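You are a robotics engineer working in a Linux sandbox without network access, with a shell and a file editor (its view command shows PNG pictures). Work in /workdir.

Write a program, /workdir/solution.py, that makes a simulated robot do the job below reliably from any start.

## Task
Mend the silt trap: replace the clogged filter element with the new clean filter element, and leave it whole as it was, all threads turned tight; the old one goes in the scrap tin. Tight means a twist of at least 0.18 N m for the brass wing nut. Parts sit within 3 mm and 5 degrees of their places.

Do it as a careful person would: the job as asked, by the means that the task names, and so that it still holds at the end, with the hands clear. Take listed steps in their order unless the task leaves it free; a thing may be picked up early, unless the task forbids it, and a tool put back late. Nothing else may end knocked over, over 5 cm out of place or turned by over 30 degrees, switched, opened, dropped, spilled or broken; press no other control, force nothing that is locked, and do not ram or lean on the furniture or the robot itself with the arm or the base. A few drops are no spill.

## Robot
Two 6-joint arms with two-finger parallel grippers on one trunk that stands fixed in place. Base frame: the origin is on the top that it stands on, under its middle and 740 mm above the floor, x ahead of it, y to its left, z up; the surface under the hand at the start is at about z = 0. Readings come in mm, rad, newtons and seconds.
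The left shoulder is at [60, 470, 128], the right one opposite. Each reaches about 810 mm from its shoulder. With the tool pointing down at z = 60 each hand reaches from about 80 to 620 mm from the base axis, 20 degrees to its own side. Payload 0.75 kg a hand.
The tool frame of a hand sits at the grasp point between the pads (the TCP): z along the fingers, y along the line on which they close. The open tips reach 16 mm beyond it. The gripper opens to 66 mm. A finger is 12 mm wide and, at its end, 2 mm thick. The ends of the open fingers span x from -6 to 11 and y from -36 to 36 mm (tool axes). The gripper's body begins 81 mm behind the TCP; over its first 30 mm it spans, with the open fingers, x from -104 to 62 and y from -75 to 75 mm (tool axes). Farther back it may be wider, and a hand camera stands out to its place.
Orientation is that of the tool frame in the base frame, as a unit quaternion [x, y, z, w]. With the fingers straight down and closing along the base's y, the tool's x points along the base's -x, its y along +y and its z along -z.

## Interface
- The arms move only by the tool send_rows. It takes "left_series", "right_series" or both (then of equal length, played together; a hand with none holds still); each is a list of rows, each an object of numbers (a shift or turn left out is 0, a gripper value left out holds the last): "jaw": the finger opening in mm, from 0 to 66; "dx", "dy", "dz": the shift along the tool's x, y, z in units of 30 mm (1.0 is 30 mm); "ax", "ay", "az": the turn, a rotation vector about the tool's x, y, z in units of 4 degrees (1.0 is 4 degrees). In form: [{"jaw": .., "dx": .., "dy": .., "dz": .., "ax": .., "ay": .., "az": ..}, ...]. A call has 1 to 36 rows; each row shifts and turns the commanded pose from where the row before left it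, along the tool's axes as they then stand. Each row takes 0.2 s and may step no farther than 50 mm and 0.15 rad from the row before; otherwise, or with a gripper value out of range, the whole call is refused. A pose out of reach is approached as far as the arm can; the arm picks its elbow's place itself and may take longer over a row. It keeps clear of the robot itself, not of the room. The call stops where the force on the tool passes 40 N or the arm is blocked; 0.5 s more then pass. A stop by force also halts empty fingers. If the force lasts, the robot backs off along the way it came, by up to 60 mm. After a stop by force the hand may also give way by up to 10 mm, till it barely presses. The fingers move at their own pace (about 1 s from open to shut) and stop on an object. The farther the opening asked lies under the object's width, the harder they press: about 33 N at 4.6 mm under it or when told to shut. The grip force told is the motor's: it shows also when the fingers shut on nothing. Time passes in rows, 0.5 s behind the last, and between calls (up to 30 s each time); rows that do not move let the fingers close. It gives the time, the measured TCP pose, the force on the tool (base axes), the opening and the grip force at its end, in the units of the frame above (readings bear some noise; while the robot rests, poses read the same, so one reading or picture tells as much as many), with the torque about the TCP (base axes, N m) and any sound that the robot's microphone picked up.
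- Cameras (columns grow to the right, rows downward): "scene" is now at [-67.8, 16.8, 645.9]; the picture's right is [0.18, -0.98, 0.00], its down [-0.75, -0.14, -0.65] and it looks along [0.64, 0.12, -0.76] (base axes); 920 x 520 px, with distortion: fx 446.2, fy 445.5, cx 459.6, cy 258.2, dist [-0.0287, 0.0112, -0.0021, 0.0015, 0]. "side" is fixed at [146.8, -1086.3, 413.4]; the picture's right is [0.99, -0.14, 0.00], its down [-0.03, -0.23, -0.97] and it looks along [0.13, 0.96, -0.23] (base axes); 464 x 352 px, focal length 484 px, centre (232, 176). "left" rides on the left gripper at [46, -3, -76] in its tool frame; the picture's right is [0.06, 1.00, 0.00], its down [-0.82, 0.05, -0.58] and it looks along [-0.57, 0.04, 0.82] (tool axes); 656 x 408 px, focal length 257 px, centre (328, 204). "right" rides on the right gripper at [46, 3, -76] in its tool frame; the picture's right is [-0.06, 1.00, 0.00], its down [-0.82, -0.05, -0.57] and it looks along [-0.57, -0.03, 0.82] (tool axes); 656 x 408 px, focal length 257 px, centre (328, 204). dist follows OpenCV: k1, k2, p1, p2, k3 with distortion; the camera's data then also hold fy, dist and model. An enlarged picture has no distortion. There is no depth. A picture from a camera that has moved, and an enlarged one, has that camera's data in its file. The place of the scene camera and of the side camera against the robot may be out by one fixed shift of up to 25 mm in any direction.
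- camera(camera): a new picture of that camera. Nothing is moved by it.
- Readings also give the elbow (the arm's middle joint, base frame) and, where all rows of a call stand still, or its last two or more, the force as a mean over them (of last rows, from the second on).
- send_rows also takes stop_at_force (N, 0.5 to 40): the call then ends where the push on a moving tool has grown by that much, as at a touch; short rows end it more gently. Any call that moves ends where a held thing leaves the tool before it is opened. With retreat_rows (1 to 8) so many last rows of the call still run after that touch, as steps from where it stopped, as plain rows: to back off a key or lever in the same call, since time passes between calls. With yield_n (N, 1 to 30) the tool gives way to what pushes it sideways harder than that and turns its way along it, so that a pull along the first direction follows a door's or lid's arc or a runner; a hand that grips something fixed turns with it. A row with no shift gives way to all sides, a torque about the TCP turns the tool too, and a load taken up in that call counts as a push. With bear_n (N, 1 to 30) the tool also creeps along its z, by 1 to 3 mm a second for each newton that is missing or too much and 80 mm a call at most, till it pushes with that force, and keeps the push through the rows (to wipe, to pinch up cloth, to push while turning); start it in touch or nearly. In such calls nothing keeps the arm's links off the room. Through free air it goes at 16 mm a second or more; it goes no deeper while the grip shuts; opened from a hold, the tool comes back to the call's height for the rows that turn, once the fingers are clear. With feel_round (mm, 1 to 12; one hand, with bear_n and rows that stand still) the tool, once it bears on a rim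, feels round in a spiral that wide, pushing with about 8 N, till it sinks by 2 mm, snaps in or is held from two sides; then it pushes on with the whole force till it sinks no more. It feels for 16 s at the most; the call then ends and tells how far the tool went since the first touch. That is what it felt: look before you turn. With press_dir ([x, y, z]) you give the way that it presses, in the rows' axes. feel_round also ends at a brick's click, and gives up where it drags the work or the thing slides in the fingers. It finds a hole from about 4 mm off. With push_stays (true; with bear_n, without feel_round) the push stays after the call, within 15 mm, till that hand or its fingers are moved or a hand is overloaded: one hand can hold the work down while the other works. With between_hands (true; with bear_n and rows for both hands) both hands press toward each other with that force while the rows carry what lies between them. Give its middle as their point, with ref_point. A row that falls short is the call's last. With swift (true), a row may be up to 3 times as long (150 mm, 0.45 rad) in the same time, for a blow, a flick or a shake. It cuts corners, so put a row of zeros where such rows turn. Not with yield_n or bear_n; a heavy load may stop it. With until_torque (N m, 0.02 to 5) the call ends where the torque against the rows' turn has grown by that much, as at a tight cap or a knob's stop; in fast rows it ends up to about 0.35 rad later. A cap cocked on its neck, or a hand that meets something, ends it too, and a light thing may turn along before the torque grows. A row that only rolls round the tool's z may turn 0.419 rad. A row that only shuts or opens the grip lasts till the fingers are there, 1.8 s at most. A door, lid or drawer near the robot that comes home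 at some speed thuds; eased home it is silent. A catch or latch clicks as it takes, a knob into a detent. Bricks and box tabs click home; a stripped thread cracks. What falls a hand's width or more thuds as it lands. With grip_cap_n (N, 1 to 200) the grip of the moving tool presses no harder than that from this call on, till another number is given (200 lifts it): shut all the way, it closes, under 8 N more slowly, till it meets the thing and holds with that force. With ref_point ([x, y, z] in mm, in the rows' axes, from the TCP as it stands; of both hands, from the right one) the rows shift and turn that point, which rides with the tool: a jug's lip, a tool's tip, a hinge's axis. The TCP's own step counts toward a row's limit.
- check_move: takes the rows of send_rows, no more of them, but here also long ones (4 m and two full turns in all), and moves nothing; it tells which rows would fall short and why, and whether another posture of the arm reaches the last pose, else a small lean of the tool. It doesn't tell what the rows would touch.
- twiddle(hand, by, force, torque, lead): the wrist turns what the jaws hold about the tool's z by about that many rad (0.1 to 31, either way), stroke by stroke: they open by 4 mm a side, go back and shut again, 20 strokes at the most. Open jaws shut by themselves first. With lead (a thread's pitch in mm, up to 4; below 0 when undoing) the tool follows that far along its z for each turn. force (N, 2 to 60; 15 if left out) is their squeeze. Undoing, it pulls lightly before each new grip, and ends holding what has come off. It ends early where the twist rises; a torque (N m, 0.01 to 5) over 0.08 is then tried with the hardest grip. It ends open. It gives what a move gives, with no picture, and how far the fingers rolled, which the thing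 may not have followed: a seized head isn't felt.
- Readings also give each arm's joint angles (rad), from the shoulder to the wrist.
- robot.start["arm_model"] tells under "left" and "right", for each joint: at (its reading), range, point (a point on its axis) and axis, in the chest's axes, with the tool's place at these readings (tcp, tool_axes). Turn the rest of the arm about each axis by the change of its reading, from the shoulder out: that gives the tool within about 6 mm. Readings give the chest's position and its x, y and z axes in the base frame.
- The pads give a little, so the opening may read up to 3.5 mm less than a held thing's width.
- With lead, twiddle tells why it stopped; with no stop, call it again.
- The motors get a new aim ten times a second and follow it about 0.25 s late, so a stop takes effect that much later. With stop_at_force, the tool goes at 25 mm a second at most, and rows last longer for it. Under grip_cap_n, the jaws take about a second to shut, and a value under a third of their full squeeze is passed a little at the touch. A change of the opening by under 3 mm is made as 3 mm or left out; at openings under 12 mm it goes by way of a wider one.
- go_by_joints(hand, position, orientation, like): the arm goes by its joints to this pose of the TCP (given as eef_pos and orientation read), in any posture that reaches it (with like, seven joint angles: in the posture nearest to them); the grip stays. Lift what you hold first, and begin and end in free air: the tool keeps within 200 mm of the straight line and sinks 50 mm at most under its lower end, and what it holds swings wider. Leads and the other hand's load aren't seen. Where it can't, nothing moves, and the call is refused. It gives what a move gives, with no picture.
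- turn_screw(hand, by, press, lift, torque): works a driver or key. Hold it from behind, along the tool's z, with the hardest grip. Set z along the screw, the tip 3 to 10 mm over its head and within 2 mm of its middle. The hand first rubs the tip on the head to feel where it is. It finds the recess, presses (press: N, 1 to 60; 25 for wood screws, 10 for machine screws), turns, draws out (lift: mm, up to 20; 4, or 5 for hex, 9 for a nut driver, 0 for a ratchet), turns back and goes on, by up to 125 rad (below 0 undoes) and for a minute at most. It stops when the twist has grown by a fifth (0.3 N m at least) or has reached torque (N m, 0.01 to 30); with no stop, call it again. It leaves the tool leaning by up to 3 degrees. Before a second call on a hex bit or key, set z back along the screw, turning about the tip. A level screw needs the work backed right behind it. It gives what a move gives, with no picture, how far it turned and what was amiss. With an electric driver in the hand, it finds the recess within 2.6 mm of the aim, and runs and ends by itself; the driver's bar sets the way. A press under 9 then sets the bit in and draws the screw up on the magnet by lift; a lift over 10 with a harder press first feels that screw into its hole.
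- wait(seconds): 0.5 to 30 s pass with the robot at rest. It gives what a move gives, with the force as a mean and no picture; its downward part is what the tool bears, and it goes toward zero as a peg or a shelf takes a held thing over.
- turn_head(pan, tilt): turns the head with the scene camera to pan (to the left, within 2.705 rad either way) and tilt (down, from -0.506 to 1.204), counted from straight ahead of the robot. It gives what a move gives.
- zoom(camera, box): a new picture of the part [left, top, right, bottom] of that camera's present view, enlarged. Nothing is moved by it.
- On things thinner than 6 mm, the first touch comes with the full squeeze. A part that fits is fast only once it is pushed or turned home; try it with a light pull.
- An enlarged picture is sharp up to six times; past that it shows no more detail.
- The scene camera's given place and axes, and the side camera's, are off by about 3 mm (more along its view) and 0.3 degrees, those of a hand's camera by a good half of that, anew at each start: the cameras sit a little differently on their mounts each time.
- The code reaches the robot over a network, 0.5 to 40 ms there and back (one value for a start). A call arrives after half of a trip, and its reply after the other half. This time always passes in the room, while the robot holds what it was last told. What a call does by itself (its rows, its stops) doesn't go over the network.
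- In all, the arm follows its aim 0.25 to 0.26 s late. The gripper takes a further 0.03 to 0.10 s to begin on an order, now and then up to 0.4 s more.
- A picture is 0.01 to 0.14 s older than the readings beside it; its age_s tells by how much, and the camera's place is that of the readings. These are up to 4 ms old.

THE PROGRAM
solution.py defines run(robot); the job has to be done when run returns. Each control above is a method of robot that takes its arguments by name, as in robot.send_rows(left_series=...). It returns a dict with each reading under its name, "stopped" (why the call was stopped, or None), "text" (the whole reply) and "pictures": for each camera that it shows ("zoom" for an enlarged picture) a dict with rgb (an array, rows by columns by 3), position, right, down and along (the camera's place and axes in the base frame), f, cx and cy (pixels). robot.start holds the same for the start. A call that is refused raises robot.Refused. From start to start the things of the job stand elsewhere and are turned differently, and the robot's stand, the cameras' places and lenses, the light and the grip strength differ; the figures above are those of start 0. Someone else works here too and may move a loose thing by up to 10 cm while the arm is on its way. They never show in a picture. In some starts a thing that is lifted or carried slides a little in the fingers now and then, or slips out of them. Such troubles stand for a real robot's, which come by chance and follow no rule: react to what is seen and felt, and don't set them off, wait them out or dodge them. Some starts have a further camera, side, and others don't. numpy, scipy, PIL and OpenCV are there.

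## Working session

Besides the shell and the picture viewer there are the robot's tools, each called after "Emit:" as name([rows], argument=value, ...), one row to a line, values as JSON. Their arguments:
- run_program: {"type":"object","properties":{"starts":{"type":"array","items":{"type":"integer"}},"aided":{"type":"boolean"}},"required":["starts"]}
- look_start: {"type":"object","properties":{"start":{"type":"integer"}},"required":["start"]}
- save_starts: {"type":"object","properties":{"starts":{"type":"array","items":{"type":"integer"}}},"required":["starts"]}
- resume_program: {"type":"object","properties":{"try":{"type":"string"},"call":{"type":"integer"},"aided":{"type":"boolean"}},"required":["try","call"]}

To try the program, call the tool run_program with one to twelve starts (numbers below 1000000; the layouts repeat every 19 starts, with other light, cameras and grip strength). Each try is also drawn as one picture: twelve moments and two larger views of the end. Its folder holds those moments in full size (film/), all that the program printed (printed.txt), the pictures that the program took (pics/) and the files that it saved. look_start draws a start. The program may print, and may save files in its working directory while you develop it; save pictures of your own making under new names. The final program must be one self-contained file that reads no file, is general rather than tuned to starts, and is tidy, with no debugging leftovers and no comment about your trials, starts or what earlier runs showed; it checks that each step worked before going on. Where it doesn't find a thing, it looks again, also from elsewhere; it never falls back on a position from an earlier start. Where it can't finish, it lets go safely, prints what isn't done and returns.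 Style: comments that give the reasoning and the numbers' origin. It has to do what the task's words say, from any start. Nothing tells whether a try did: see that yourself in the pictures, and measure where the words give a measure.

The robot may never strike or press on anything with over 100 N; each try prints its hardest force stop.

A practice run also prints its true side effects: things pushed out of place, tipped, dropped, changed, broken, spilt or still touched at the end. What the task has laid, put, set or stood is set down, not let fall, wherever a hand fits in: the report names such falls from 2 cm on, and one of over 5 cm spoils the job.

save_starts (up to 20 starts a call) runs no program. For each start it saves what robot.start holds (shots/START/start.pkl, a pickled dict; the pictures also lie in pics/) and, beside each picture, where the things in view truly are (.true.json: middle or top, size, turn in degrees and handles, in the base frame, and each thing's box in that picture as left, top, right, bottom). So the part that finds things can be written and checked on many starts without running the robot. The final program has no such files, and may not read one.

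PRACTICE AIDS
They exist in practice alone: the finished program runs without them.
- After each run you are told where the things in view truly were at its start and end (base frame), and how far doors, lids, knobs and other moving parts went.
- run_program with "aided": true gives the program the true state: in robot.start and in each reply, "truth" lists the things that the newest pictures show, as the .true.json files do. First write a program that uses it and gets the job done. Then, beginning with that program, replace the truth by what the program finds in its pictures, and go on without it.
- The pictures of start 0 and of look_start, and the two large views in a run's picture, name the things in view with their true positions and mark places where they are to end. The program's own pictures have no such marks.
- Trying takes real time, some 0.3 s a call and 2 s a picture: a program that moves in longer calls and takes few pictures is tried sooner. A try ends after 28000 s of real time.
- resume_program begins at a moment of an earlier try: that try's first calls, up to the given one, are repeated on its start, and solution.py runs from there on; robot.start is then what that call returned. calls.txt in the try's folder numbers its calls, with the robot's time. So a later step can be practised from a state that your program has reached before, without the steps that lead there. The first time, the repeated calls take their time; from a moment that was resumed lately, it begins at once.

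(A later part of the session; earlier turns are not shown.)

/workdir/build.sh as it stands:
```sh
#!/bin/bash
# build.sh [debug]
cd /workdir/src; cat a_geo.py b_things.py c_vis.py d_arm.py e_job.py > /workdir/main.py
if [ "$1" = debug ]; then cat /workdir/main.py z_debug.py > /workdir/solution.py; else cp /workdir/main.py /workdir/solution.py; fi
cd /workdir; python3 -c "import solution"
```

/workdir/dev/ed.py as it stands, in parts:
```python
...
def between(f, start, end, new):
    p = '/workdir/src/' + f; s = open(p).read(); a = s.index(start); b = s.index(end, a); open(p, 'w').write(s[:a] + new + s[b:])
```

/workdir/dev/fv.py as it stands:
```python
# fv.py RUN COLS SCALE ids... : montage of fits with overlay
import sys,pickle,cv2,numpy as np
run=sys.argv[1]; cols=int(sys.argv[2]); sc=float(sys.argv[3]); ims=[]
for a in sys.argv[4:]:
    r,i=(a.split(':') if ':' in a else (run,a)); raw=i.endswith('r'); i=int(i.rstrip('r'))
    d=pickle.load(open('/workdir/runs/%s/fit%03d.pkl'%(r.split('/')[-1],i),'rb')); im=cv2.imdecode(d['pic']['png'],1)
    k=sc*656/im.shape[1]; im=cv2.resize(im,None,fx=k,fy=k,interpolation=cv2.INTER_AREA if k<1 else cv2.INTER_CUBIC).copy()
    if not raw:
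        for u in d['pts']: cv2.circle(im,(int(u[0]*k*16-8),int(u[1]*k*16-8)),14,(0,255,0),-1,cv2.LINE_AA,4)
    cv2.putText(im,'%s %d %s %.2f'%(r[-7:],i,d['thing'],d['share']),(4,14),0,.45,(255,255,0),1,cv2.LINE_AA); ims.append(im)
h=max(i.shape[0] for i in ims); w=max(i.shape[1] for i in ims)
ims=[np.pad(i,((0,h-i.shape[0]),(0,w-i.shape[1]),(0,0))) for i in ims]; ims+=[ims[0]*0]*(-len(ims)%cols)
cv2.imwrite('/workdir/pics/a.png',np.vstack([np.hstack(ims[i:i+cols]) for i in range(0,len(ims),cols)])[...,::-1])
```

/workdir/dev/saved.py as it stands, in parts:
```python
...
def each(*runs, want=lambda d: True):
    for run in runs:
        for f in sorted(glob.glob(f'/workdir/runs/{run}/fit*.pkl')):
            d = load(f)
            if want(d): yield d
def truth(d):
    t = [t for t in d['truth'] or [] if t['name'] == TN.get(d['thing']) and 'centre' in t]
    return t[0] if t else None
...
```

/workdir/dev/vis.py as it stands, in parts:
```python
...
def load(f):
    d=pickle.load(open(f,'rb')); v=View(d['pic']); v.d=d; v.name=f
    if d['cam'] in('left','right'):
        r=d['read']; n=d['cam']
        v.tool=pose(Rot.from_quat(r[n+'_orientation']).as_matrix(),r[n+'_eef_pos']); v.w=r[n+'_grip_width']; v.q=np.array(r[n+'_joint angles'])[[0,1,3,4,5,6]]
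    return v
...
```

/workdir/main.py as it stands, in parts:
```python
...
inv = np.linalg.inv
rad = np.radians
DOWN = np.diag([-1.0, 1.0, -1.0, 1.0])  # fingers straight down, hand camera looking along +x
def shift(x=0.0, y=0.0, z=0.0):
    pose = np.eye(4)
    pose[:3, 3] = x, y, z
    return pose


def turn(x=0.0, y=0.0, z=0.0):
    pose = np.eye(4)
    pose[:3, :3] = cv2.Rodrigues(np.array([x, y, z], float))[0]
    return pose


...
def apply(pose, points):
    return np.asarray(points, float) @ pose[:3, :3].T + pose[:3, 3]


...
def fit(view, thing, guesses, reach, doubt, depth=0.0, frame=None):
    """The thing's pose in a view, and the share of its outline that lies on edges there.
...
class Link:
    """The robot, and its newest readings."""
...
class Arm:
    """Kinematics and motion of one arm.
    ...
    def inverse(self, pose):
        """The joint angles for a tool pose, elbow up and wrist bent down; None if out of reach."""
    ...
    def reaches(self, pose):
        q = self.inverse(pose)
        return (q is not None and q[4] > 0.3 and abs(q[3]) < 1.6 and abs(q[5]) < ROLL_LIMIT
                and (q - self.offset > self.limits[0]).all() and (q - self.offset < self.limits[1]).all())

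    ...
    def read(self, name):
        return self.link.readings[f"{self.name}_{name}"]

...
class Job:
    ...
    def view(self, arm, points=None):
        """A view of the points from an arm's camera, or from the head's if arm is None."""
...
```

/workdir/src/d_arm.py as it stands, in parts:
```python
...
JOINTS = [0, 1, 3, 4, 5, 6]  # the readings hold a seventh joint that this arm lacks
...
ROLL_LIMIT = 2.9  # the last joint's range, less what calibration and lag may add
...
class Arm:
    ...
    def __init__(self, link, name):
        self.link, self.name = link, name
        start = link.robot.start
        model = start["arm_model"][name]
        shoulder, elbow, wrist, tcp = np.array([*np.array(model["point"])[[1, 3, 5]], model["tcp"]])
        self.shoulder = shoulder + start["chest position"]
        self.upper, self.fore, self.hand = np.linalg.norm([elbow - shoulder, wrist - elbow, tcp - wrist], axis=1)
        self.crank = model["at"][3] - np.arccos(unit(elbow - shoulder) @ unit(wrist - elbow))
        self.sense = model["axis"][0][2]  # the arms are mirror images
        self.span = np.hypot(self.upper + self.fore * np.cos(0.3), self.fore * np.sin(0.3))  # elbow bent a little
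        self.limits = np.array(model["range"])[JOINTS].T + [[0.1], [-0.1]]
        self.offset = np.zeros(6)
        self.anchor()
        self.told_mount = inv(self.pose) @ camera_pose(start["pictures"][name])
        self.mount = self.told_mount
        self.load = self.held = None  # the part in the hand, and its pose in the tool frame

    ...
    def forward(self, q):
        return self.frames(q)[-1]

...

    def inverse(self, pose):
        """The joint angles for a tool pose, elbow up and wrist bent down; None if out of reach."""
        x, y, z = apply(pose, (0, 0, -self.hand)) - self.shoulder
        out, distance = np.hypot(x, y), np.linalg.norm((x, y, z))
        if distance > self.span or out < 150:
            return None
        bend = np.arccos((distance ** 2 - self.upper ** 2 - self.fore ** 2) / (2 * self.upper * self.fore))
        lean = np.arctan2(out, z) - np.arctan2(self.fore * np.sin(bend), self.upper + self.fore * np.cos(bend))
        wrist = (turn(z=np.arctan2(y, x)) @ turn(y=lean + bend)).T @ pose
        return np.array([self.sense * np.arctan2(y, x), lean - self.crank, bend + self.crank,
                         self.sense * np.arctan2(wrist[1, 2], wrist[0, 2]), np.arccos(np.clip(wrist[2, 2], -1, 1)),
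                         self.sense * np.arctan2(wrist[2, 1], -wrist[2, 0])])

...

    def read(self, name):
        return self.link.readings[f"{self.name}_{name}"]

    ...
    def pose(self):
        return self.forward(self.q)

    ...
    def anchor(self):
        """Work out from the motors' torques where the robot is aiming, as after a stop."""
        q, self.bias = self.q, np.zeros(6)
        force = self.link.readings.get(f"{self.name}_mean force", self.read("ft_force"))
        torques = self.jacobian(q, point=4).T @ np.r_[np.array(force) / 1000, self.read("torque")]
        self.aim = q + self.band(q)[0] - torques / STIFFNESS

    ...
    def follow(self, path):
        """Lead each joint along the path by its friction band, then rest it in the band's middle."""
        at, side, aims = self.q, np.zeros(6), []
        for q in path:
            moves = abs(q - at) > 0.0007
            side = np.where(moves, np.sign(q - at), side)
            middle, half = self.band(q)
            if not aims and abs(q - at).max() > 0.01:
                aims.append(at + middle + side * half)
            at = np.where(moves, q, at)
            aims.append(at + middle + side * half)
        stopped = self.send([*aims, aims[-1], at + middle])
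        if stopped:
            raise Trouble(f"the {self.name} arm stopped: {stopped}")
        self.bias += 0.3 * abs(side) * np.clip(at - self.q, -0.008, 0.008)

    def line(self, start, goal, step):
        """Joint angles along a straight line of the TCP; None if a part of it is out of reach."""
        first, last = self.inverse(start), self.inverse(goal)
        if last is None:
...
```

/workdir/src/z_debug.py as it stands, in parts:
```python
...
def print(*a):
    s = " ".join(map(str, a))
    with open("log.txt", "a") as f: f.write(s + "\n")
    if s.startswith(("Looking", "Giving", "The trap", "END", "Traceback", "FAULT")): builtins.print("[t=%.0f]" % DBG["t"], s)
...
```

```bash
cd /workdir && sed -n '60,162p' runs/025_start0/log.txt | cut -c1-170
```

```text
  fit 020 [62 t=131] left wing nut f713 0.91 mid [285.4  28.8 140.1] up [0.009, 0.006, 1.0] yaw -90.3 moved [ 0.  -0.1  0.7] 1.0s | err [ 0.4 -1.2 -1.9] tyaw 179.0 ttilt 
  fit 021 [70 t=144] left wing nut f708 0.91 mid [285.2  29.1 140.5] up [0.008, 0.007, 1.0] yaw -90.2 moved [-0.2  0.3  0.4] 1.0s | err [ 0.2 -0.9 -1.5] tyaw -1.0 ttilt 0
  fit 022 [77 t=156] left wing nut f711 0.92 mid [285.3  28.9 141. ] up [0.009, 0.006, 1.0] yaw -90.3 moved [ 0.1 -0.2  0.5] 1.0s | err [ 0.3 -1.1 -2. ] tyaw 179.0 ttilt 
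  fit 023 [84 t=168] left wing nut f718 0.92 mid [285.4  28.8 141.4] up [0.01, 0.006, 1.0] yaw -90.4 moved [ 0.1 -0.1  0.5] 1.0s | err [ 0.4 -1.2 -1.6] tyaw -1.0 ttilt 0
  fit 024 [90 t=179] left wing nut f704 0.91 mid [285.4  28.9 141.9] up [0.009, 0.007, 1.0] yaw -88.4 moved [-0.   0.1  0.4] 0.9s | err [ 0.4 -1.1 -2.1] tyaw -179.0 ttilt
  fit 025 [96 t=190] left wing nut f708 0.92 mid [285.3  28.6 142.5] up [0.01, 0.006, 1.0] yaw -89.1 moved [-0.1 -0.2  0.6] 0.9s | err [ 0.3 -1.4 -1.5] tyaw 1.0 ttilt 0
  fit 026 [104 t=203] left wing nut f702 0.92 mid [285.3  28.8 142.9] up [0.01, 0.006, 1.0] yaw -89.2 moved [-0.   0.2  0.4] 0.9s | err [ 0.3 -1.2 -2.1] tyaw -180.0 ttilt
  fit 027 [112 t=216] left wing nut f700 0.92 mid [285.3  28.9 143.6] up [0.01, 0.006, 1.0] yaw -89.6 moved [0.  0.1 0.6] 0.9s | err [ 0.3 -1.1 -1.4] tyaw 0.0 ttilt 0
  fit 028 [118 t=227] left wing nut f696 0.91 mid [285.2  28.8 143.9] up [0.01, 0.007, 1.0] yaw -90.2 moved [-0.1 -0.2  0.3] 0.9s | err [ 0.2 -1.2 -2.1] tyaw 179.0 ttilt 
  fit 029 [126 t=240] left wing nut f701 0.93 mid [285.2  28.9 144.5] up [0.011, 0.006, 1.0] yaw -86.7 moved [-0.   0.1  0.6] 1.0s | err [ 0.2 -1.1 -1.5] tyaw 3.0 ttilt 0
  fit 030 [132 t=250] left wing nut f696 0.90 mid [285.2  28.7 145. ] up [0.011, 0.006, 1.0] yaw -87.3 moved [ 0.  -0.1  0.5] 0.9s | err [ 0.2 -1.3 -2. ] tyaw -178.0 ttil
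  fit 031 [138 t=261] left wing nut f697 0.94 mid [285.2  28.3 145.2] up [0.01, 0.006, 1.0] yaw -86.0 moved [-0.  -0.4  0.2] 1.0s | err [ 0.2 -1.7 -1.8] tyaw 4.0 ttilt 0
  fit 032 [146 t=273] left wing nut f680 0.88 mid [284.4  27.9 145.3] up [0.003, -0.008, 1.0] yaw -2.2 moved [-0.7 -0.5  0.1] 1.1s | err [-0.6 -2.1 -1.7] tyaw 87.0 ttilt 
      go l [285.  28. 193.] trims 0 miss [-0.  -0.2 -4.2] [ 0.3  0.2 -0. ] F [1.8, -3.1, -0.8] w 58.1
[147 t=276] pick left wing nut [ 3.  0. 20.]/-0
[148 t=277] cross left [287.  28. 210.]/-2 1
      go l [285.  27. 210.] trims 0 miss [-0.7  0.9 -1.2] [-0.1 -0.1 -0. ] F [-1.7, 2.1, -2.1] w 65.9
      go l [287.  28. 210.] trims 0 miss [-0.8 -0.2 -0. ] [0.1 0.1 0.1] F [-2.4, 6.5, -3.4] w 65.9
  fit 033 [152 t=283] left wing nut f667 0.85 mid [284.8  28.3 144.7] up [0.005, 0.002, 1.0] yaw -2.5 moved [ 0.4  0.4 -0.6] 2.6s | err [-0.2 -1.7 -2.3] tyaw 87.0 ttilt 0
      go l [288.  28. 154.] trims 3 miss [ 0.2 -0.3 -0.1] [ 0.1  0.2 -0.1] F [-5.4, 8.9, -5.9] w 65.9
      go l [288.  28. 169.] trims 1 miss [0.3 0.2 0.5] [ 0.1 -0.1 -0. ] F [1.4, -1.5, 0.4] w 42.7
      go l [288.  28. 183.] trims 1 miss [-0.4 -0.   1.7] [-0.1  0.1 -0. ] F [1.0, -3.8, 3.3] w 42.7
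  fit 034 [160 t=297] left wing nut f688 0.90 mid [285.2  27.9 174.8] up [0.019, 0.005, 1.0] yaw -1.9 moved [1.5 0.  0.2] 1.0s | err [ 0.2 -2.1 -2.2] tyaw 88.0 ttilt 0
[160 t=297] cross left [139. 223.  41.]/141 0
      go l [287.  28. 215.] trims 0 miss [ 0.6 -0.8 -3.3] [ 0.2  0.1 -0. ] F [8.1, -14.9, 7.0] w 42.7
      go l [139. 223. 215.] trims 0 miss [-0.4 -3.1 -1.1] [-0.3 -0.3  0.1] F [-0.4, -0.3, -1.7] w 42.7
      go l [139. 223.  41.] trims 0 miss [ 2.4 -2.5 -0.6] [-0.2 -0.2  0.1] F [-0.6, 2.0, 0.0] w 42.7
[166 t=316] free_hands
      go l [141. 221.  80.] trims 0 miss [-0.4 -1.  -1.9] [-0.1 -0.  -0.1] F [-0.9, 0.5, -1.9] w 65.6
      go r [ 289. -446.  251.] trims 0 miss [-0.   0.6  0. ] [-0. -0.  0.] F [0.0, 0.8, -2.4] w 65.9
[170 t=320] find wing nut
[170 t=320] cross left [290. 446. 250.]/-0
      go l [141. 219. 250.] trims 0 miss [ -1.3  -0.9 -32.1] [-0.6 -0.2  0.3] F [0.3, 1.2, -7.0] w 65.6
      go l [290. 446. 250.] trims 0 miss [ -8.    1.6 -27.2] [-0.9 -0.3  0.4] F [-1.0, -0.8, -2.4] w 65.6
  fit 035 [175 t=331] scene wing nut f2651 0.31 mid [284.8  28.8 156. ] up [-0.002, 0.001, 1.0] yaw -79.4 moved [ 0.   1.1 15. ] 1.0s | err [ 139.8 -186.2  148. ] tyaw -1
  fit 036 [176 t=331] scene wing nut f2353 0.43 mid [144.4 212.8   8.4] up [0.597, -0.803, -0.008] yaw -53.4 moved [  9.3 -12.1  -1.6] 12.4s | err [-0.6 -2.2  0.4] tyaw -
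  fit 037 [177 t=331] scene wing nut f2384 0.43 mid [144.5 212.8   8.4] up [0.597, -0.802, -0.006] yaw -53.3 moved [ 0.5  0.8 -1.6] 12.5s | err [-0.5 -2.2  0.4] tyaw -143
  fit 038 [178 t=331] scene wing nut f2646 0.21 mid [240.5 105.7  17.4] up [0.343, -0.939, 0.005] yaw -70.0 moved [  8.5 -22.3  -1.6] 14.7s | err [  95.5 -109.3    9.4] t
  fit 039 [179 t=331] scene wing nut f2554 0.38 mid [209.1 333.9  17.4] up [-0.676, 0.737, 0.004] yaw 132.5 moved [ 9.1 33.9 -1.6] 11.9s | err [ 64.1 118.9   9.4] tyaw -1
  fit 040 [180 t=331] scene wing nut f2536 0.21 mid [164.5 223.4  17.4] up [-0.553, 0.833, 0.002] yaw 123.6 moved [-27.5  -8.6  -1.6] 12.1s | err [19.5  8.4  9.4] tyaw -1
  fit 041 [181 t=331] scene wing nut f2646 0.12 mid [315.  112.   17.4] up [0.209, -0.978, -0.002] yaw -77.9 moved [ 31.  -28.   -1.6] 12.8s | err [ 170.  -103.     9.4] 
  fit 042 [184 t=410] scene wing nut f2643 0.34 mid [284.3  26.9 155.1] up [-0.005, 0.004, 1.0] yaw -89.9 moved [-0.4 -0.8 14.1] 0.9s | err [ 139.3 -188.1  147.1] tyaw -1
  fit 043 [185 t=410] scene wing nut f2651 0.41 mid [142.7 212.2   8.4] up [0.595, -0.804, 0.007] yaw -53.5 moved [  7.5 -12.6  -1.6] 14.4s | err [-2.3 -2.8  0.4] tyaw -1
  fit 044 [186 t=410] scene wing nut f2651 0.41 mid [143.  212.5   8.4] up [0.596, -0.803, 0.006] yaw -53.4 moved [-5.   0.5 -1.6] 14.1s | err [-2.  -2.5  0.4] tyaw -143.
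  fit 045 [187 t=410] scene wing nut f2654 0.40 mid [206.1 332.1  17.4] up [-0.658, 0.753, 0.007] yaw 131.0 moved [ 2.1 32.1 -1.6] 13.4s | err [ 61.1 117.1   9.4] tyaw -1
  fit 046 [188 t=410] scene wing nut f2648 0.24 mid [240.2 105.4  17.4] up [0.177, -0.984, 0.001] yaw -79.8 moved [ 20.2 -18.6  -1.6] 14.2s | err [  95.2 -109.6    9.4] t
  fit 047 [189 t=410] scene wing nut f2656 0.21 mid [166.1 224.   17.4] up [-0.461, 0.887, 0.0] yaw 117.5 moved [-29.9  -8.   -1.6] 13.7s | err [21.1  9.   9.4] tyaw -143
  fit 048 [190 t=410] scene wing nut f2648 0.40 mid [194.5 355.2  17.4] up [-0.732, 0.681, -0.001] yaw 137.0 moved [-17.5 -44.8  -1.6] 11.0s | err [ 49.5 140.2   9.4] tya
  fit 049 [193 t=494] scene wing nut f2612 0.23 mid [284.6  26.8 137.1] up [0.004, 0.0, 1.0] yaw -78.8 moved [-0.2 -0.9 -3.9] 0.9s | err [ 139.6 -188.2  129.1] tyaw -143.
  fit 050 [194 t=494] scene wing nut f2065 0.37 mid [145.9 212.8   8.4] up [0.597, -0.802, -0.007] yaw -53.3 moved [ 10.7 -12.   -1.6] 9.3s | err [ 0.9 -2.2  0.4] tyaw -1
  fit 051 [195 t=494] scene wing nut f2095 0.37 mid [145.8 212.9   8.4] up [0.598, -0.801, -0.002] yaw -53.3 moved [ 1.8  0.9 -1.6] 9.5s | err [ 0.8 -2.1  0.4] tyaw -143.
  fit 052 [196 t=494] scene wing nut f2538 0.18 mid [238.5  84.2  17.4] up [0.995, -0.102, 0.0] yaw -5.9 moved [ 14.5 -35.8  -1.6] 13.8s | err [  93.5 -130.8    9.4] tyaw
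  fit 053 [197 t=494] scene wing nut f2581 0.00 mid [276.  140.   17.4] up [-0.063, 0.998, 0.0] yaw 93.6 moved [ 0.  -0.  -1.6] 13.2s | err [131.  -75.    9.4] tyaw -143.
  fit 054 [198 t=494] scene wing nut f2171 0.25 mid [144.9 207.4  17.4] up [0.424, -0.906, 0.003] yaw -64.9 moved [-47.1 -24.6  -1.6] 10.4s | err [-0.1 -7.6  9.4] tyaw -1
  fit 055 [199 t=494] scene wing nut f2066 0.31 mid [211.4 335.3  17.4] up [-0.71, 0.705, 0.001] yaw 135.2 moved [ 7.4 31.3 -1.6] 7.6s | err [ 66.4 120.3   9.4] tyaw -143
[199 t=494] cross left [380. 260. 250.]/-90 0
      go l [283. 449. 250.] trims 0 miss [ -5.8   1.8 -29.8] [-0.9  0.6  0.5] F [3.0, -1.9, -2.1] w 65.6
      go l [380. 260. 250.] trims 0 miss [ -4.4   4.  -22.4] [-0.7 -0.4  1.1] F [-0.9, 1.2, -2.0] w 65.6
  fit 056 [203 t=566] left wing nut f1542 0.46 mid [285.6  27.7 145.5] up [0.004, -0.001, 1.0] yaw -16.9 moved [ 0.8 -0.   4.5] 0.9s | err [ 140.6 -187.3  137.5] tyaw -14
  fit 057 [204 t=566] left wing nut f896 0.22 mid [146.2 210.5   8.4] up [0.695, -0.719, 0.002] yaw -46.0 moved [ 11.  -14.4  -1.6] 6.6s | err [ 1.2 -4.5  0.4] tyaw -143.
  fit 058 [205 t=566] left wing nut f932 0.26 mid [147.  212.5   8.4] up [0.599, -0.8, 0.002] yaw -53.2 moved [-5.  -3.5 -1.6] 6.9s | err [ 2.  -2.5  0.4] tyaw -143.0 tti
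  fit 059 [206 t=566] left wing nut f1014 0.16 mid [178.6 214.9  17.4] up [-0.781, -0.625, 0.003] yaw -141.4 moved [-29.4  22.9  -1.6] 14.5s | err [33.6 -0.1  9.4] tyaw -
  fit 060 [207 t=566] left wing nut f1049 0.00 mid [276.  188.   17.4] up [-0.991, 0.132, 0.0] yaw 172.4 moved [ 0.   0.  -1.6] 14.8s | err [131.  -27.    9.4] tyaw -143.
  fit 061 [208 t=566] left wing nut f826 0.25 mid [155.  216.5  17.4] up [0.588, -0.809, -0.004] yaw -54.0 moved [-41.  -27.5  -1.6] 7.9s | err [10.   1.5  9.4] tyaw -143
  fit 062 [209 t=566] left wing nut f1231 0.22 mid [321.  109.2  17.4] up [-0.082, -0.997, -0.001] yaw -94.7 moved [ 25.  -30.8  -1.6] 23.7s | err [ 176.  -105.8    9.4] 
[209 t=566] cross left [290. 446. 250.]/-0
      go l [376. 264. 250.] trims 0 miss [ -4.    0.3 -28.5] [-0.1  0.5  0.2] F [7.7, -5.7, 0.7] w 65.6
      go l [290. 446. 250.] trims 0 miss [ -6.3   1.3 -25.9] [-0.5  0.3  0.2] F [4.1, -1.6, 2.6] w 65.6
[211 t=649] cross right [ 380. -260.  250.]/90 0
      go r [ 380. -260.  252.] trims 0 miss [-0.7 -1.3  2.3] [ 0.1 -0.1 -0. ] F [-7.1, -4.5, -6.5] w 65.9
      go r [ 380. -260.  250.] trims 0 miss [0.9 0.3 0.5] [-0.1 -0.1 -0.1] F [2.9, 0.6, -0.6] w 65.9
  fit 063 [215 t=653] right wing nut f1542 0.51 mid [284.9  28.  145.6] up [-0.001, 0.004, 1.0] yaw 16.3 moved [0.1 0.3 4.6] 1.1s | err [ 139.9 -187.   137.6] tyaw -143.0
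  fit 064 [216 t=653] right wing nut f1542 0.29 mid [139.9 219.1   8.4] up [0.908, 0.419, -0.006] yaw 24.8 moved [ 4.7 -5.8 -1.6] 6.7s | err [-5.1  4.1  0.4] tyaw -143.0 
  fit 065 [217 t=653] right wing nut f1542 0.23 mid [146.3 209.3   8.4] up [0.598, -0.801, -0.006] yaw -53.3 moved [-5.7  9.3 -1.6] 7.3s | err [ 1.3 -5.7  0.4] tyaw -143.
  fit 066 [218 t=653] right wing nut f1541 0.20 mid [224.3 236.1  17.4] up [-0.953, -0.304, 0.002] yaw -162.4 moved [-15.7 -39.9  -1.6] 6.1s | err [79.3 21.1  9.4] tyaw -
  fit 067 [219 t=653] right wing nut f1541 0.29 mid [278.6 214.4  19. ] up [-0.015, -0.003, 1.0] yaw 9.5 moved [ -5.4 -33.6  -0. ] 7.0s | err [133.6  -0.6  11. ] tyaw -14
  fit 068 [220 t=653] right wing nut f1541 0.30 mid [144.8 213.1   8.5] up [0.502, -0.865, -0.001] yaw -59.8 moved [-35.2  57.1  -1.5] 7.6s | err [-0.2 -1.9  0.5] tyaw -1
  fit 069 [221 t=653] right wing nut f1542 0.31 mid [211.  340.7  17.4] up [-0.964, -0.266, 0.002] yaw -164.6 moved [-33.   12.7  -1.6] 5.4s | err [ 66.  125.7   9.4] tya
FAULT wing nut [285.  28. 146.] [0. 0. 1.] [([145.0, 215.0, 8.0], -143.0, 125)]
FAULT   now [285.  28. 146.] [0. 0. 1.] [([145.0, 215.0, 8.0], -143.0, 125)]
[221 t=653] pick left wing nut [ 3.  0. 20.]/-0
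[222 t=696] cross right [ 290. -446.  250.]/-0
      go r [ 290. -446.  252.] trims 0 miss [-1.   0.5  0.8] [-0.1  0.1  0.2] F [2.3, 0.8, 0.9] w 65.9
      go r [ 290. -446.  250.] trims 0 miss [-0.6  0.1  0.4] [-0.   0.1  0.1] F [2.6, -1.3, 0.8] w 65.9
[224 t=703] cross left [287.  29. 210.]/16 1
      go l [287.  29. 225.] trims 0 miss [ -3.4   1.2 -20.8] [-0.5 -0.4  0.5] F [2.4, -5.2, 1.7] w 65.6
      go l [287.  29. 210.] trims 0 miss [ -2.1  -0.4 -19.4] [-0.4 -0.2  0.7] F [5.6, -11.6, 5.5] w 65.6
  fit 070 [228 t=711] left wing nut f604 0.27 mid [260.2  17.  145.4] up [0.004, 0.001, 1.0] yaw 4.2 moved [-24.7 -10.9  -0.1] 4.0s | err [ 115.2 -198.   137.4] tyaw -143
FAULT   gave up: the wing nut is not where it was
[228 t=711] free_hands
      go l [286.  31. 225.] trims 0 miss [ -1.2   2.8 -24.6] [0.4 0.2 0.4] F [3.7, -6.9, 1.0] w 65.6
      go r [ 289. -446.  251.] trims 0 miss [-0. -0. -0.] [-0.  0.  0.] F [1.5, -0.4, 0.7] w 65.9
[232 t=720] pick left bowl [ 3. -0. 64.]/-0
[233 t=720] cross left [287.  28. 168.]/-0 1
      go l [287.  28. 201.] trims 0 miss [ -1.6   2.1 -22.6] [0.4 0.2 0.6] F [1.1, -2.5, 1.4] w 65.6
      go l [287.  28. 168.] trims 0 miss [ -0.2  -0.1 -23.9] [0.3 0.1 0.2] F [-2.5, 2.6, -2.8] w 65.6
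  fit 071 [237 t=725] left bowl f373 0.88 mid [285.1  28.3  88.8] up [-0.0, -0.001, 1.0] yaw 0.1 moved [ 0.3  0.6 -1.2] 1.0s | err [ 0.1 -1.7 -1.2] tyaw -90.0 ttilt 0
      go l [288.  28. 166.] trims 1 miss [ -0.6   2.2 -18.8] [ 0.4 -0.3 -0.1] F [-0.7, 0.8, -1.0] w 65.6
  fit 072 [240 t=728] left bowl f488 0.90 mid [285.1  28.3  88.6] up [-0.003, -0.001, 1.0] yaw 0.1 moved [-0.  -0.  -0.2] 0.3s | err [ 0.1 -1.7 -1.4] tyaw -90.0 ttilt 0
      go l [288.  28. 166.] trims 1 miss [ -1.2   2.1 -14.6] [-0.   0.1 -0. ] F [-2.7, 4.5, -2.2] w 65.6
  fit 073 [243 t=731] left bowl f504 0.90 mid [285.   28.5  88.6] up [-0.002, -0.001, 1.0] yaw 0.1 moved [-0.1  0.2  0.1] 0.3s | err [ 0.  -1.5 -1.4] tyaw -90.0 ttilt 0
      go l [288.  29. 166.] trims 1 miss [ -0.8   1.7 -17.4] [ 0.3  0.2 -0.1] F [-0.7, 1.7, -3.1] w 65.6
      go l [288.  29. 111.] trims 3 miss [ 0.6 -2.1 -8.7] [-0.4 -0.3  0.2] F [2.1, -2.8, 0.1] w 65.6
```

```bash
cd /workdir && cat dev/fake.py | head -40; sed -n '168,174p' runs/025_start0/calls.txt | cut -c1-200; python3 - <<'E'
import pickle, numpy as np, main as M
from main import *
np.set_printoptions(precision=2, suppress=True)
st = pickle.load(open('shots/0/start.pkl','rb'))
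class R: start = st
a = Arm(Link(R), 'left')
print(np.array(st['arm_model']['left']['range']))
for z in (41, 80, 150, 200, 215, 230, 250):
    p = shift(139,223,z-9) @ turn(z=rad(141)) @ turn(y=-rad(55)) @ DOWN; p[2,3]=z
    print(z, a.inverse(p), a.reaches(p))
E
grep -h "offsets" runs/025_start0/log.txt
python3 - <<'E'
import re, glob, numpy as np
for f in sorted(glob.glob('/workdir/runs/02[245]_*/log.txt')+glob.glob('/workdir/runs/022_*/printed.txt')):
    m = [[float(v) for v in x.split()] for x in re.findall(r'trims \d miss \[([^\]]*)\]', open(f).read())]
    if not m: continue
    n = np.linalg.norm(m, axis=1)
    print(f[14:], len(n), np.percentile(n, [50, 90, 99, 100]).round(1))
E
```

```text
import sys, pickle, numpy as np
sys.path.insert(0, '/workdir')
import main as M
class R:
    class Refused(Exception): pass
    def __init__(s, n=3): s.start = pickle.load(open(f'/workdir/shots/{n}/start.pkl', 'rb'))
def job(ty=30, n=3):
    j = M.Job(R(n))
    j.head.pose = M.shift(285, ty); j.board.pose = M.shift(340, ty + 20); j.tin.pose = M.shift(320, ty - 190, 9)
    for p in (j.old, j.disc, j.bowl, j.nut): p.pose = j.head.pose @ M.shift(z=p.seat)
    j.arms.sort(key=lambda a: M.apart(M.shift(*a.shoulder), j.head.pose)); j.fitter = j.arms[0]
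    j.log = []
    def carry(arm, part, grip, **w):
        rest = j.free_place(arm, part, grip, **w)
        park = M.shift(290, 0.95 * arm.shoulder[1], 250) @ M.DOWN
        ok = j.route(arm, park, part.pose @ grip @ M.shift(z=-M.HOVER), None, None) is not None
        part.pose = rest
        ok2 = j.route(arm, rest @ grip @ M.shift(z=-M.HOVER), park, None, None) is not None
        j.log.append((arm.name, part.middle(rest).round().tolist(), round(rest[2, 2]), round(np.degrees(M.heading(rest @ grip))), ok, ok2))
    j.carry = carry
    return j
if __name__ == '__main__':
    import time
    j = job(); j.clean.pose = j.resting(j.clean, 136, 64, np.radians(170), True)
    t = time.time(); j.fetch(j.clean, j.fitter); print(j.log, time.time() - t)
    print([s[0] for s in j.to_do()])
168 318.7 s send_rows
169 319.4 s send_rows
170 320.5 s send_rows
171 322.8 s send_rows
172 329.8 s send_rows
173 330.8 s turn_head
174 330.8 s zoom
[[-3.05  3.05]
 [-1.82  1.22]
 [ 0.    0.  ]
 [ 0.03  3.11]
 [-3.05  3.05]
 [-1.83  2.2 ]
 [-3.05  3.05]]
41 [ 1.04  0.48  1.86  0.29  1.72 -2.89] True
80 [ 1.04  0.4   1.84  0.3   1.82 -2.85] True
150 [ 1.04  0.27  1.77  0.32  2.01 -2.79] True
200 [ 1.04  0.21  1.68  0.35  2.15 -2.73] False
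215 [ 1.04  0.2   1.65  0.36  2.19 -2.71] False
230 [ 1.04  0.19  1.61  0.37  2.24 -2.69] False
250 [ 1.04  0.17  1.56  0.39  2.3  -2.66] False
   offsets [ 0.03  0.47 -0.49 -0.16  0.44 -3.54] mount [-0.71 -0.18  2.96] trap [284.75  27.69   0.  ] 0.11414145466764421
   offsets [ 1.12  0.39 -0.44 -2.84 -0.15  1.42] mount [-1.57 -0.25 -1.41] trap [284.75  27.69   0.  ] 0.11414145466764421
022_start15/log.txt 162 [1.8 3.5 5.7 6.8]
022_start17/log.txt 152 [1.5 2.6 5.1 5.6]
022_start18/log.txt 78 [1.5 2.7 5.3 5.4]
022_start19/log.txt 150 [1.4 2.9 4.5 5.1]
022_start2/log.txt 103 [1.9 3.8 6.6 7. ]
022_start20/log.txt 158 [1.6 3.2 5.6 6.8]
022_start21/log.txt 156 [ 1.4  3.1  5.3 10. ]
022_start22/log.txt 174 [1.3 2.7 4.1 6.7]
022_start3/log.txt 174 [1.5 3.2 4.8 6. ]
022_start8/log.txt 151 [1.6 3.8 5.9 6.8]
024_start23/log.txt 172 [1.2 2.5 4.1 4.3]
024_start24/log.txt 173 [1.9 4.3 6.5 7.6]
024_start25/log.txt 171 [1.6 3.1 4.6 5.4]
024_start26/log.txt 172 [1.3 2.6 5.7 6.2]
024_start27/log.txt 98 [1.5 3.1 3.5 4. ]
024_start28/log.txt 181 [1.4 3.2 4.7 6.1]
024_start29/log.txt 148 [1.3 2.7 4.3 5.1]
024_start30/log.txt 179 [1.6 3.3 6.1 6.8]
025_start0/log.txt 83 [ 3.4 23.1 30.7 32.1]
025_start2/log.txt 55 [1.3 3.  4.3 4.4]
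025_start7/log.txt 96 [1.3 2.8 3.4 3.5]
025_start8/log.txt 86 [1.7 3.1 6.3 6.7]
```

```bash
cd /workdir && cat > dev/t_flip.py <<'E'
from dev.saved import *
for d in each('025_start0','025_start8','025_start2','025_start7', '024_start27', want=lambda d: d['thing']=='bowl' and d['share']>0.45 and truth(d) and truth(d)['tilt']>45):
    v = view(d); t = byname['bowl']; p = d['pose']
    half = M.shift(z=t.height/2); flip = p @ half @ M.turn(y=np.pi) @ M.inv(half)
    out = []
    for g in (p, flip):
        q, s = M.fit(v, t, [g], 6, (30,30,4,.05,.05,.2), depth=4)
        out.append((round(s,2), q[:3,2].round(2)))
    print(d['file'], d['cam'], round(d['share'],2), out, truth(d)['tilt'])
E
python3 -m dev.t_flip; python3 dev/fv.py 025_start8 3 0.6 44 45 48 49 51 52
```

```text
025_start0:076 scene 0.78 [(np.float64(0.78), array([0.92, 0.39, 0.01])), (np.float64(0.71), array([-0.92, -0.39,  0.03]))] 90
025_start0:077 left 0.61 [(np.float64(0.62), array([0.92, 0.4 , 0.  ])), (np.float64(0.86), array([-0.91, -0.4 ,  0.  ]))] 90
025_start0:078 left 0.59 [(np.float64(0.59), array([ 0.92,  0.38, -0.01])), (np.float64(0.76), array([-0.92, -0.39,  0.01]))] 90
025_start0:079 left 0.58 [(np.float64(0.59), array([ 0.92,  0.38, -0.  ])), (np.float64(0.73), array([-0.92, -0.39,  0.01]))] 90
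025_start8:044 scene 0.72 [(np.float64(0.69), array([ 0.89,  0.46, -0.02])), (np.float64(0.64), array([-0.89, -0.46,  0.02]))] 90
025_start8:045 right 0.68 [(np.float64(0.67), array([ 0.89,  0.46, -0.03])), (np.float64(0.39), array([-0.88, -0.46,  0.07]))] 90
025_start8:046 right 0.65 [(np.float64(0.63), array([0.89, 0.45, 0.01])), (np.float64(0.46), array([-0.89, -0.45, -0.01]))] 90
025_start8:047 right 0.69 [(np.float64(0.69), array([ 0.87, -0.5 , -0.  ])), (np.float64(0.29), array([-0.86,  0.5 , -0.  ]))] 89
025_start8:048 right 0.75 [(np.float64(0.75), array([ 0.87, -0.5 , -0.02])), (np.float64(0.54), array([-0.87,  0.5 , -0.01]))] 90
025_start8:049 right 0.65 [(np.float64(0.65), array([ 0.87, -0.49,  0.  ])), (np.float64(0.88), array([-0.87,  0.49,  0.01]))] 90
025_start8:050 right 0.47 [(np.float64(0.5), array([ 0.86, -0.51,  0.01])), (np.float64(0.79), array([-0.86,  0.51, -0.01]))] 90
025_start8:052 right 0.61 [(np.float64(0.62), array([ 0., -0.,  1.])), (np.float64(0.8), array([-0., -0., -1.]))] 180
025_start7:074 scene 0.54 [(np.float64(0.57), array([0.58, 0.81, 0.05])), (np.float64(0.43), array([-0.58, -0.81, -0.04]))] 90
025_start7:075 scene 0.52 [(np.float64(0.56), array([0.58, 0.81, 0.05])), (np.float64(0.43), array([-0.58, -0.81, -0.04]))] 90
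025_start7:076 scene 0.47 [(np.float64(0.45), array([-0.58, -0.81, -0.05])), (np.float64(0.56), array([0.58, 0.81, 0.05]))] 90
025_start7:078 scene 0.59 [(np.float64(0.59), array([0.58, 0.82, 0.04])), (np.float64(0.38), array([-0.57, -0.82, -0.04]))] 90
025_start7:079 scene 0.7 [(np.float64(0.59), array([0.58, 0.82, 0.04])), (np.float64(0.38), array([-0.57, -0.82, -0.03]))] 90
025_start7:120 scene 0.55 [(np.float64(0.51), array([0.58, 0.82, 0.05])), (np.float64(0.45), array([-0.58, -0.81, -0.04]))] 90
025_start7:121 scene 0.55 [(np.float64(0.56), array([0.58, 0.81, 0.05])), (np.float64(0.42), array([-0.58, -0.81, -0.05]))] 90
025_start7:122 scene 0.46 [(np.float64(0.43), array([-0.58, -0.81, -0.04])), (np.float64(0.55), array([0.58, 0.81, 0.05]))] 90
025_start7:125 scene 0.59 [(np.float64(0.5), array([0.57, 0.82, 0.04])), (np.float64(0.39), array([-0.57, -0.82, -0.04]))] 90
025_start7:126 scene 0.7 [(np.float64(0.5), array([0.57, 0.82, 0.04])), (np.float64(0.39), array([-0.57, -0.82, -0.03]))] 90
025_start7:131 left 0.75 [(np.float64(0.73), array([ 0.57,  0.82, -0.01])), (np.float64(0.45), array([-0.58, -0.82,  0.01]))] 90
025_start7:132 left 0.75 [(np.float64(0.75), array([0.57, 0.82, 0.02])), (np.float64(0.79), array([-0.57, -0.82, -0.02]))] 90
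025_start7:133 left 0.75 [(np.float64(0.74), array([0.49, 0.87, 0.  ])), (np.float64(0.78), array([-0.49, -0.87,  0.  ]))] 91
025_start7:134 left 0.82 [(np.float64(0.81), array([0.5 , 0.87, 0.01])), (np.float64(0.71), array([-0.5 , -0.86, -0.01]))] 90
025_start7:135 left 0.8 [(np.float64(0.8), array([0.5 , 0.87, 0.01])), (np.float64(0.94), array([-0.5 , -0.87, -0.  ]))] 90
025_start7:136 left 0.8 [(np.float64(0.83), array([0.5 , 0.87, 0.02])), (np.float64(0.85), array([-0.5 , -0.87, -0.02]))] 90
```

View /workdir/pics/a.png

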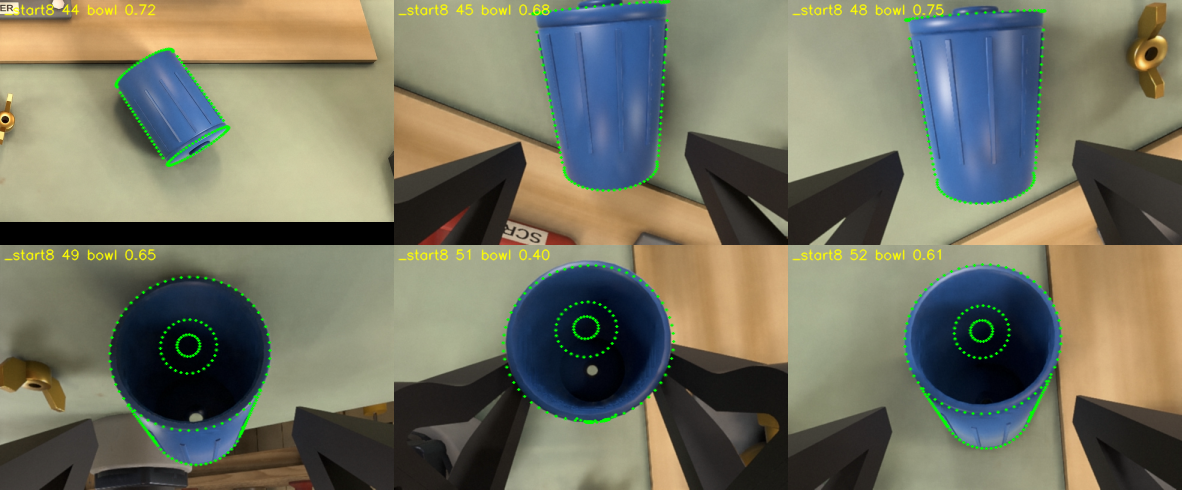

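```bash
cd /workdir && cp -r src src_v3 && python3 - <<'E'
from dev.ed import sub, between
import inspect, dev.ed
print(inspect.getsource(dev.ed))
E
```

```text
def sub(f,a,b,n=1):
    f='/workdir/src/'+f; s=open(f).read(); assert s.count(a)>=1,(f,a); assert n==0 or s.count(a)==n,(s.count(a),a); open(f,'w').write(s.replace(a,b))
def between(f, start, end, new):
    p = '/workdir/src/' + f; s = open(p).read(); a = s.index(start); b = s.index(end, a); open(p, 'w').write(s[:a] + new + s[b:])
```

```bash
cd /workdir && python3 - <<'E'
from dev.ed import sub, between
f='d_arm.py'
sub(f, '''        self.span = np.hypot(self.upper + self.fore * np.cos(0.3), self.fore * np.sin(0.3))  # elbow bent a little
        self.limits = np.array(model["range"])[JOINTS].T + [[0.1], [-0.1]]
''', '''        self.limits = np.array(model["range"])[JOINTS].T
''')
between(f, '    def inverse(self, pose):', '    def read(self, name):', '''    def inverse(self, pose, margin=0.02):
        """The joint angles for a tool pose, elbow up and wrist bent down; None if out of reach.

        All joints keep the margin from their stops, and the elbow 0.2 rad more from stretched.
        """
        x, y, z = apply(pose, (0, 0, -self.hand)) - self.shoulder
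        out = np.hypot(x, y)
        cos = (out ** 2 + z ** 2 - self.upper ** 2 - self.fore ** 2) / (2 * self.upper * self.fore)
        if cos > np.cos(0.2 + margin) or out < 150:
            return None
        bend = np.arccos(cos)
        lean = np.arctan2(out, z) - np.arctan2(self.fore * np.sin(bend), self.upper + self.fore * cos)
        wrist = (turn(z=np.arctan2(y, x)) @ turn(y=lean + bend)).T @ pose
        q = np.array([self.sense * np.arctan2(y, x), lean - self.crank, bend + self.crank,
                      self.sense * np.arctan2(wrist[1, 2], wrist[0, 2]), np.arccos(np.clip(wrist[2, 2], -1, 1)),
                      self.sense * np.arctan2(wrist[2, 1], -wrist[2, 0])])
        return q if ((q - self.offset - self.limits) * [[1], [-1]]).min() > margin else None

    def reaches(self, pose):
        """Whether the arm can work at this pose: with room to trim, and the wrist well bent."""
        q = self.inverse(pose, margin=0.1)
        return q is not None and q[4] > 0.3 and abs(q[3]) < 1.6 and abs(q[5]) < ROLL_LIMIT

    def raised(self, pose, height):
        """The pose lifted to that height, or as near to it as the arm gets."""
        poses = (shift(z=z) @ pose for z in np.arange(height - pose[2, 3], 0, -2))
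        return next((lifted for lifted in poses if self.inverse(lifted, margin=0.07) is not None), pose)

''')
sub(f, '''        self.bias += 0.3 * abs(side) * np.clip(at - self.q, -0.008, 0.008)
''', '''        self.bias += 0.3 * abs(side) * np.clip(at - self.q, -0.008, 0.008)
        # Friction leaves up to 8 mm. More may mean that a row fell short, which shifts the robot's aim.
        if np.linalg.norm((self.forward(at) - self.pose)[:3, 3]) > 10:
            self.anchor()
''')
E
./build.sh && ls dev && sed -n 1,60p dev/cover.py
```

```text
V.pkl
V2.pkl
a3.py
ba.py
c1.py
cover.py
cover2.py
cover3.py
e1.py
e10.py
e11.py
e12.py
e13.py
e14.py
e2.py
e3.py
e4.py
e5.py
e6.py
e7.py
e8.py
e9.py
ec.py
ed.py
f1.py
fake.py
fv.py
g1.py
g2.py
g3.py
g4.py
k1.py
k2.py
kin.py
lib0.py
lib1.py
m1.py
m2.py
n1.py
nutl.py
p1.py
pnp1.py
refit.py
saved.py
sn.py
t1.py
t_flip.py
tilt.py
tint2.py
tint_stats.py
vis.py
vis2.py
vis3.py
x_drop.py
x_fault.py
x_lay.py
import sys; sys.path.insert(0,'/workdir/dev')
from fake import *
for ty in (30,-20,-70):
    j = job(ty); j.clean.pose = j.resting(j.clean, 300, 250, 0)
    j.fetch(j.clean, j.fitter)
    for p in (j.nut, j.bowl, j.disc): j.carry(j.fitter, p, j.fetch(p, j.fitter))
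    print(ty, j.fitter.name, j.log)
```

```bash
cd /workdir && time python3 dev/cover.py; cat dev/cover2.py; cat dev/cover3.py; nproc
```

```text
30 left [('left', [140.0, 110.0, 10.0], 1, 30, True, True), ('left', [120.0, 200.0, 41.0], 1, 0, True, True), ('left', [240.0, 180.0, 15.0], 1, 0, True, True)]
-20 right [('left', [140.0, -20.0, 29.0], 1, 60, True, True), ('right', [120.0, -110.0, 10.0], 1, 30, True, True), ('right', [140.0, -200.0, 41.0], 1, 0, True, True), ('right', [140.0, -300.0, 6.0], 1, 0, True, True)]
-70 right [('left', [140.0, -70.0, 29.0], 1, 60, True, True), ('right', [120.0, -160.0, 10.0], 1, 30, True, True), ('right', [140.0, -250.0, 41.0], 1, 0, True, True), ('right', [390.0, -110.0, 15.0], 1, -30, True, True)]
import sys; sys.path.insert(0,'/workdir/dev')
from fake import *
ty = int(sys.argv[1]); j = job(ty); j.clean.pose = None
rows = {}
for name, yaw, lying in (('disc',0,0), ('nut',0,0), ('nut',1.57,0)):
    p = getattr(j, name); keep = p.pose
    for x in range(540, -21, -20):
        s = ''
        for y in range(500, -501, -20):
            p.pose = j.resting(p, x, y, yaw, lying)
            if j.room(np.array([[x, y, 0.]]), j.posts(p)) < p.radius: s += '#'; continue
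            for c, lean in zip('v12', np.radians([0, 18, 35])):
                if any(j.grip(a, p, p.pose, lean) is not None for a in j.arms): s += c; break
            else: s += '.'
        rows.setdefault(x, []).append(s)
    p.pose = keep
for x, r in rows.items(): print('%4d' % x, '  '.join(r))
import sys; sys.path.insert(0,'/workdir/dev')
from fake import *
import collections
rng = np.random.default_rng(1)
for name, lying in (('clean', True), ('bowl', True), ('nut', True), ('nut', False)):
    res = collections.Counter(); bad = []
    for k in range(60):
        ty = rng.choice([30, -20, -70]); j = job(ty); j.clean.pose = None
        p = getattr(j, name); p.pose = None
        while True:
            x, y = rng.uniform(20, 420), ty + rng.uniform(-280, 280)
            if j.room(np.array([[x, y, 0.]]), j.posts()) > p.radius + 8 and np.ptp(j.ground(np.array([x, y, 0]) + M.ring(p.radius * 0.7, 0, 8)[:, :3])) == 0: break
        p.pose = j.resting(p, x, y, rng.uniform(-3.14, 3.14), lying)
        try: j.fetch(p, j.fitter); res['ok%d' % len(j.log)] += 1
        except M.Trouble as t: res[str(t)[-25:]] += 1; bad.append((round(x), round(y - ty)))
    print(name, lying, dict(res), bad, flush=True)
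2
real	0m1.237s
user	0m1.333s
sys	0m0.083s
```

```bash
cd /workdir && timeout 560 python3 dev/cover3.py; ./build.sh debug
```

```text
clean True {"'t be gripped where it is": 12, 'ok2': 24, 'ok1': 24} [(399, -105), (240, -265), (341, -173), (130, -276), (30, 97), (418, -144), (229, -107), (109, 35), (224, -199), (74, -254), (97, 21), (370, -45)]
bowl True {'ok1': 28, 'ok2': 29, "'t be gripped where it is": 2, 'o free place for the bowl': 1} [(226, -110), (57, -162), (28, -118)]
```

```bash
cd /workdir && mkdir -p /tmp/old && (cd src_v3; cat a_geo.py b_things.py c_vis.py d_arm.py e_job.py > /tmp/old/main.py) && sed "s#'/workdir')#'/tmp/old')#" dev/fake.py > /tmp/old/fake.py && sed "s#/workdir/dev#/tmp/old#; s#(('clean', True), ('bowl', True), ('nut', True), ('nut', False))#(('clean', True),)#" dev/cover3.py > /tmp/old/c3.py && sed "s#(('clean', True), ('bowl', True), ('nut', True), ('nut', False))#(('clean', True),)#" dev/cover3.py > /tmp/c3new.py && (cd /tmp/old; time timeout 500 python3 c3.py) & (sleep 2; time timeout 500 python3 /tmp/c3new.py); wait
```

```text
clean True {"'t be gripped where it is": 12, 'ok2': 24, 'ok1': 24} [(399, -105), (240, -265), (341, -173), (130, -276), (30, 97), (418, -144), (229, -107), (109, 35), (224, -199), (74, -254), (97, 21), (370, -45)]
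clean True {"'t be gripped where it is": 12, 'ok2': 24, 'ok1': 24} [(399, -105), (240, -265), (341, -173), (130, -276), (30, 97), (418, -144), (229, -107), (109, 35), (224, -199), (74, -254), (97, 21), (370, -45)]
real	0m41.952s
user	0m40.536s
sys	0m1.464s

real	0m42.654s
user	0m40.878s
sys	0m1.386s
```

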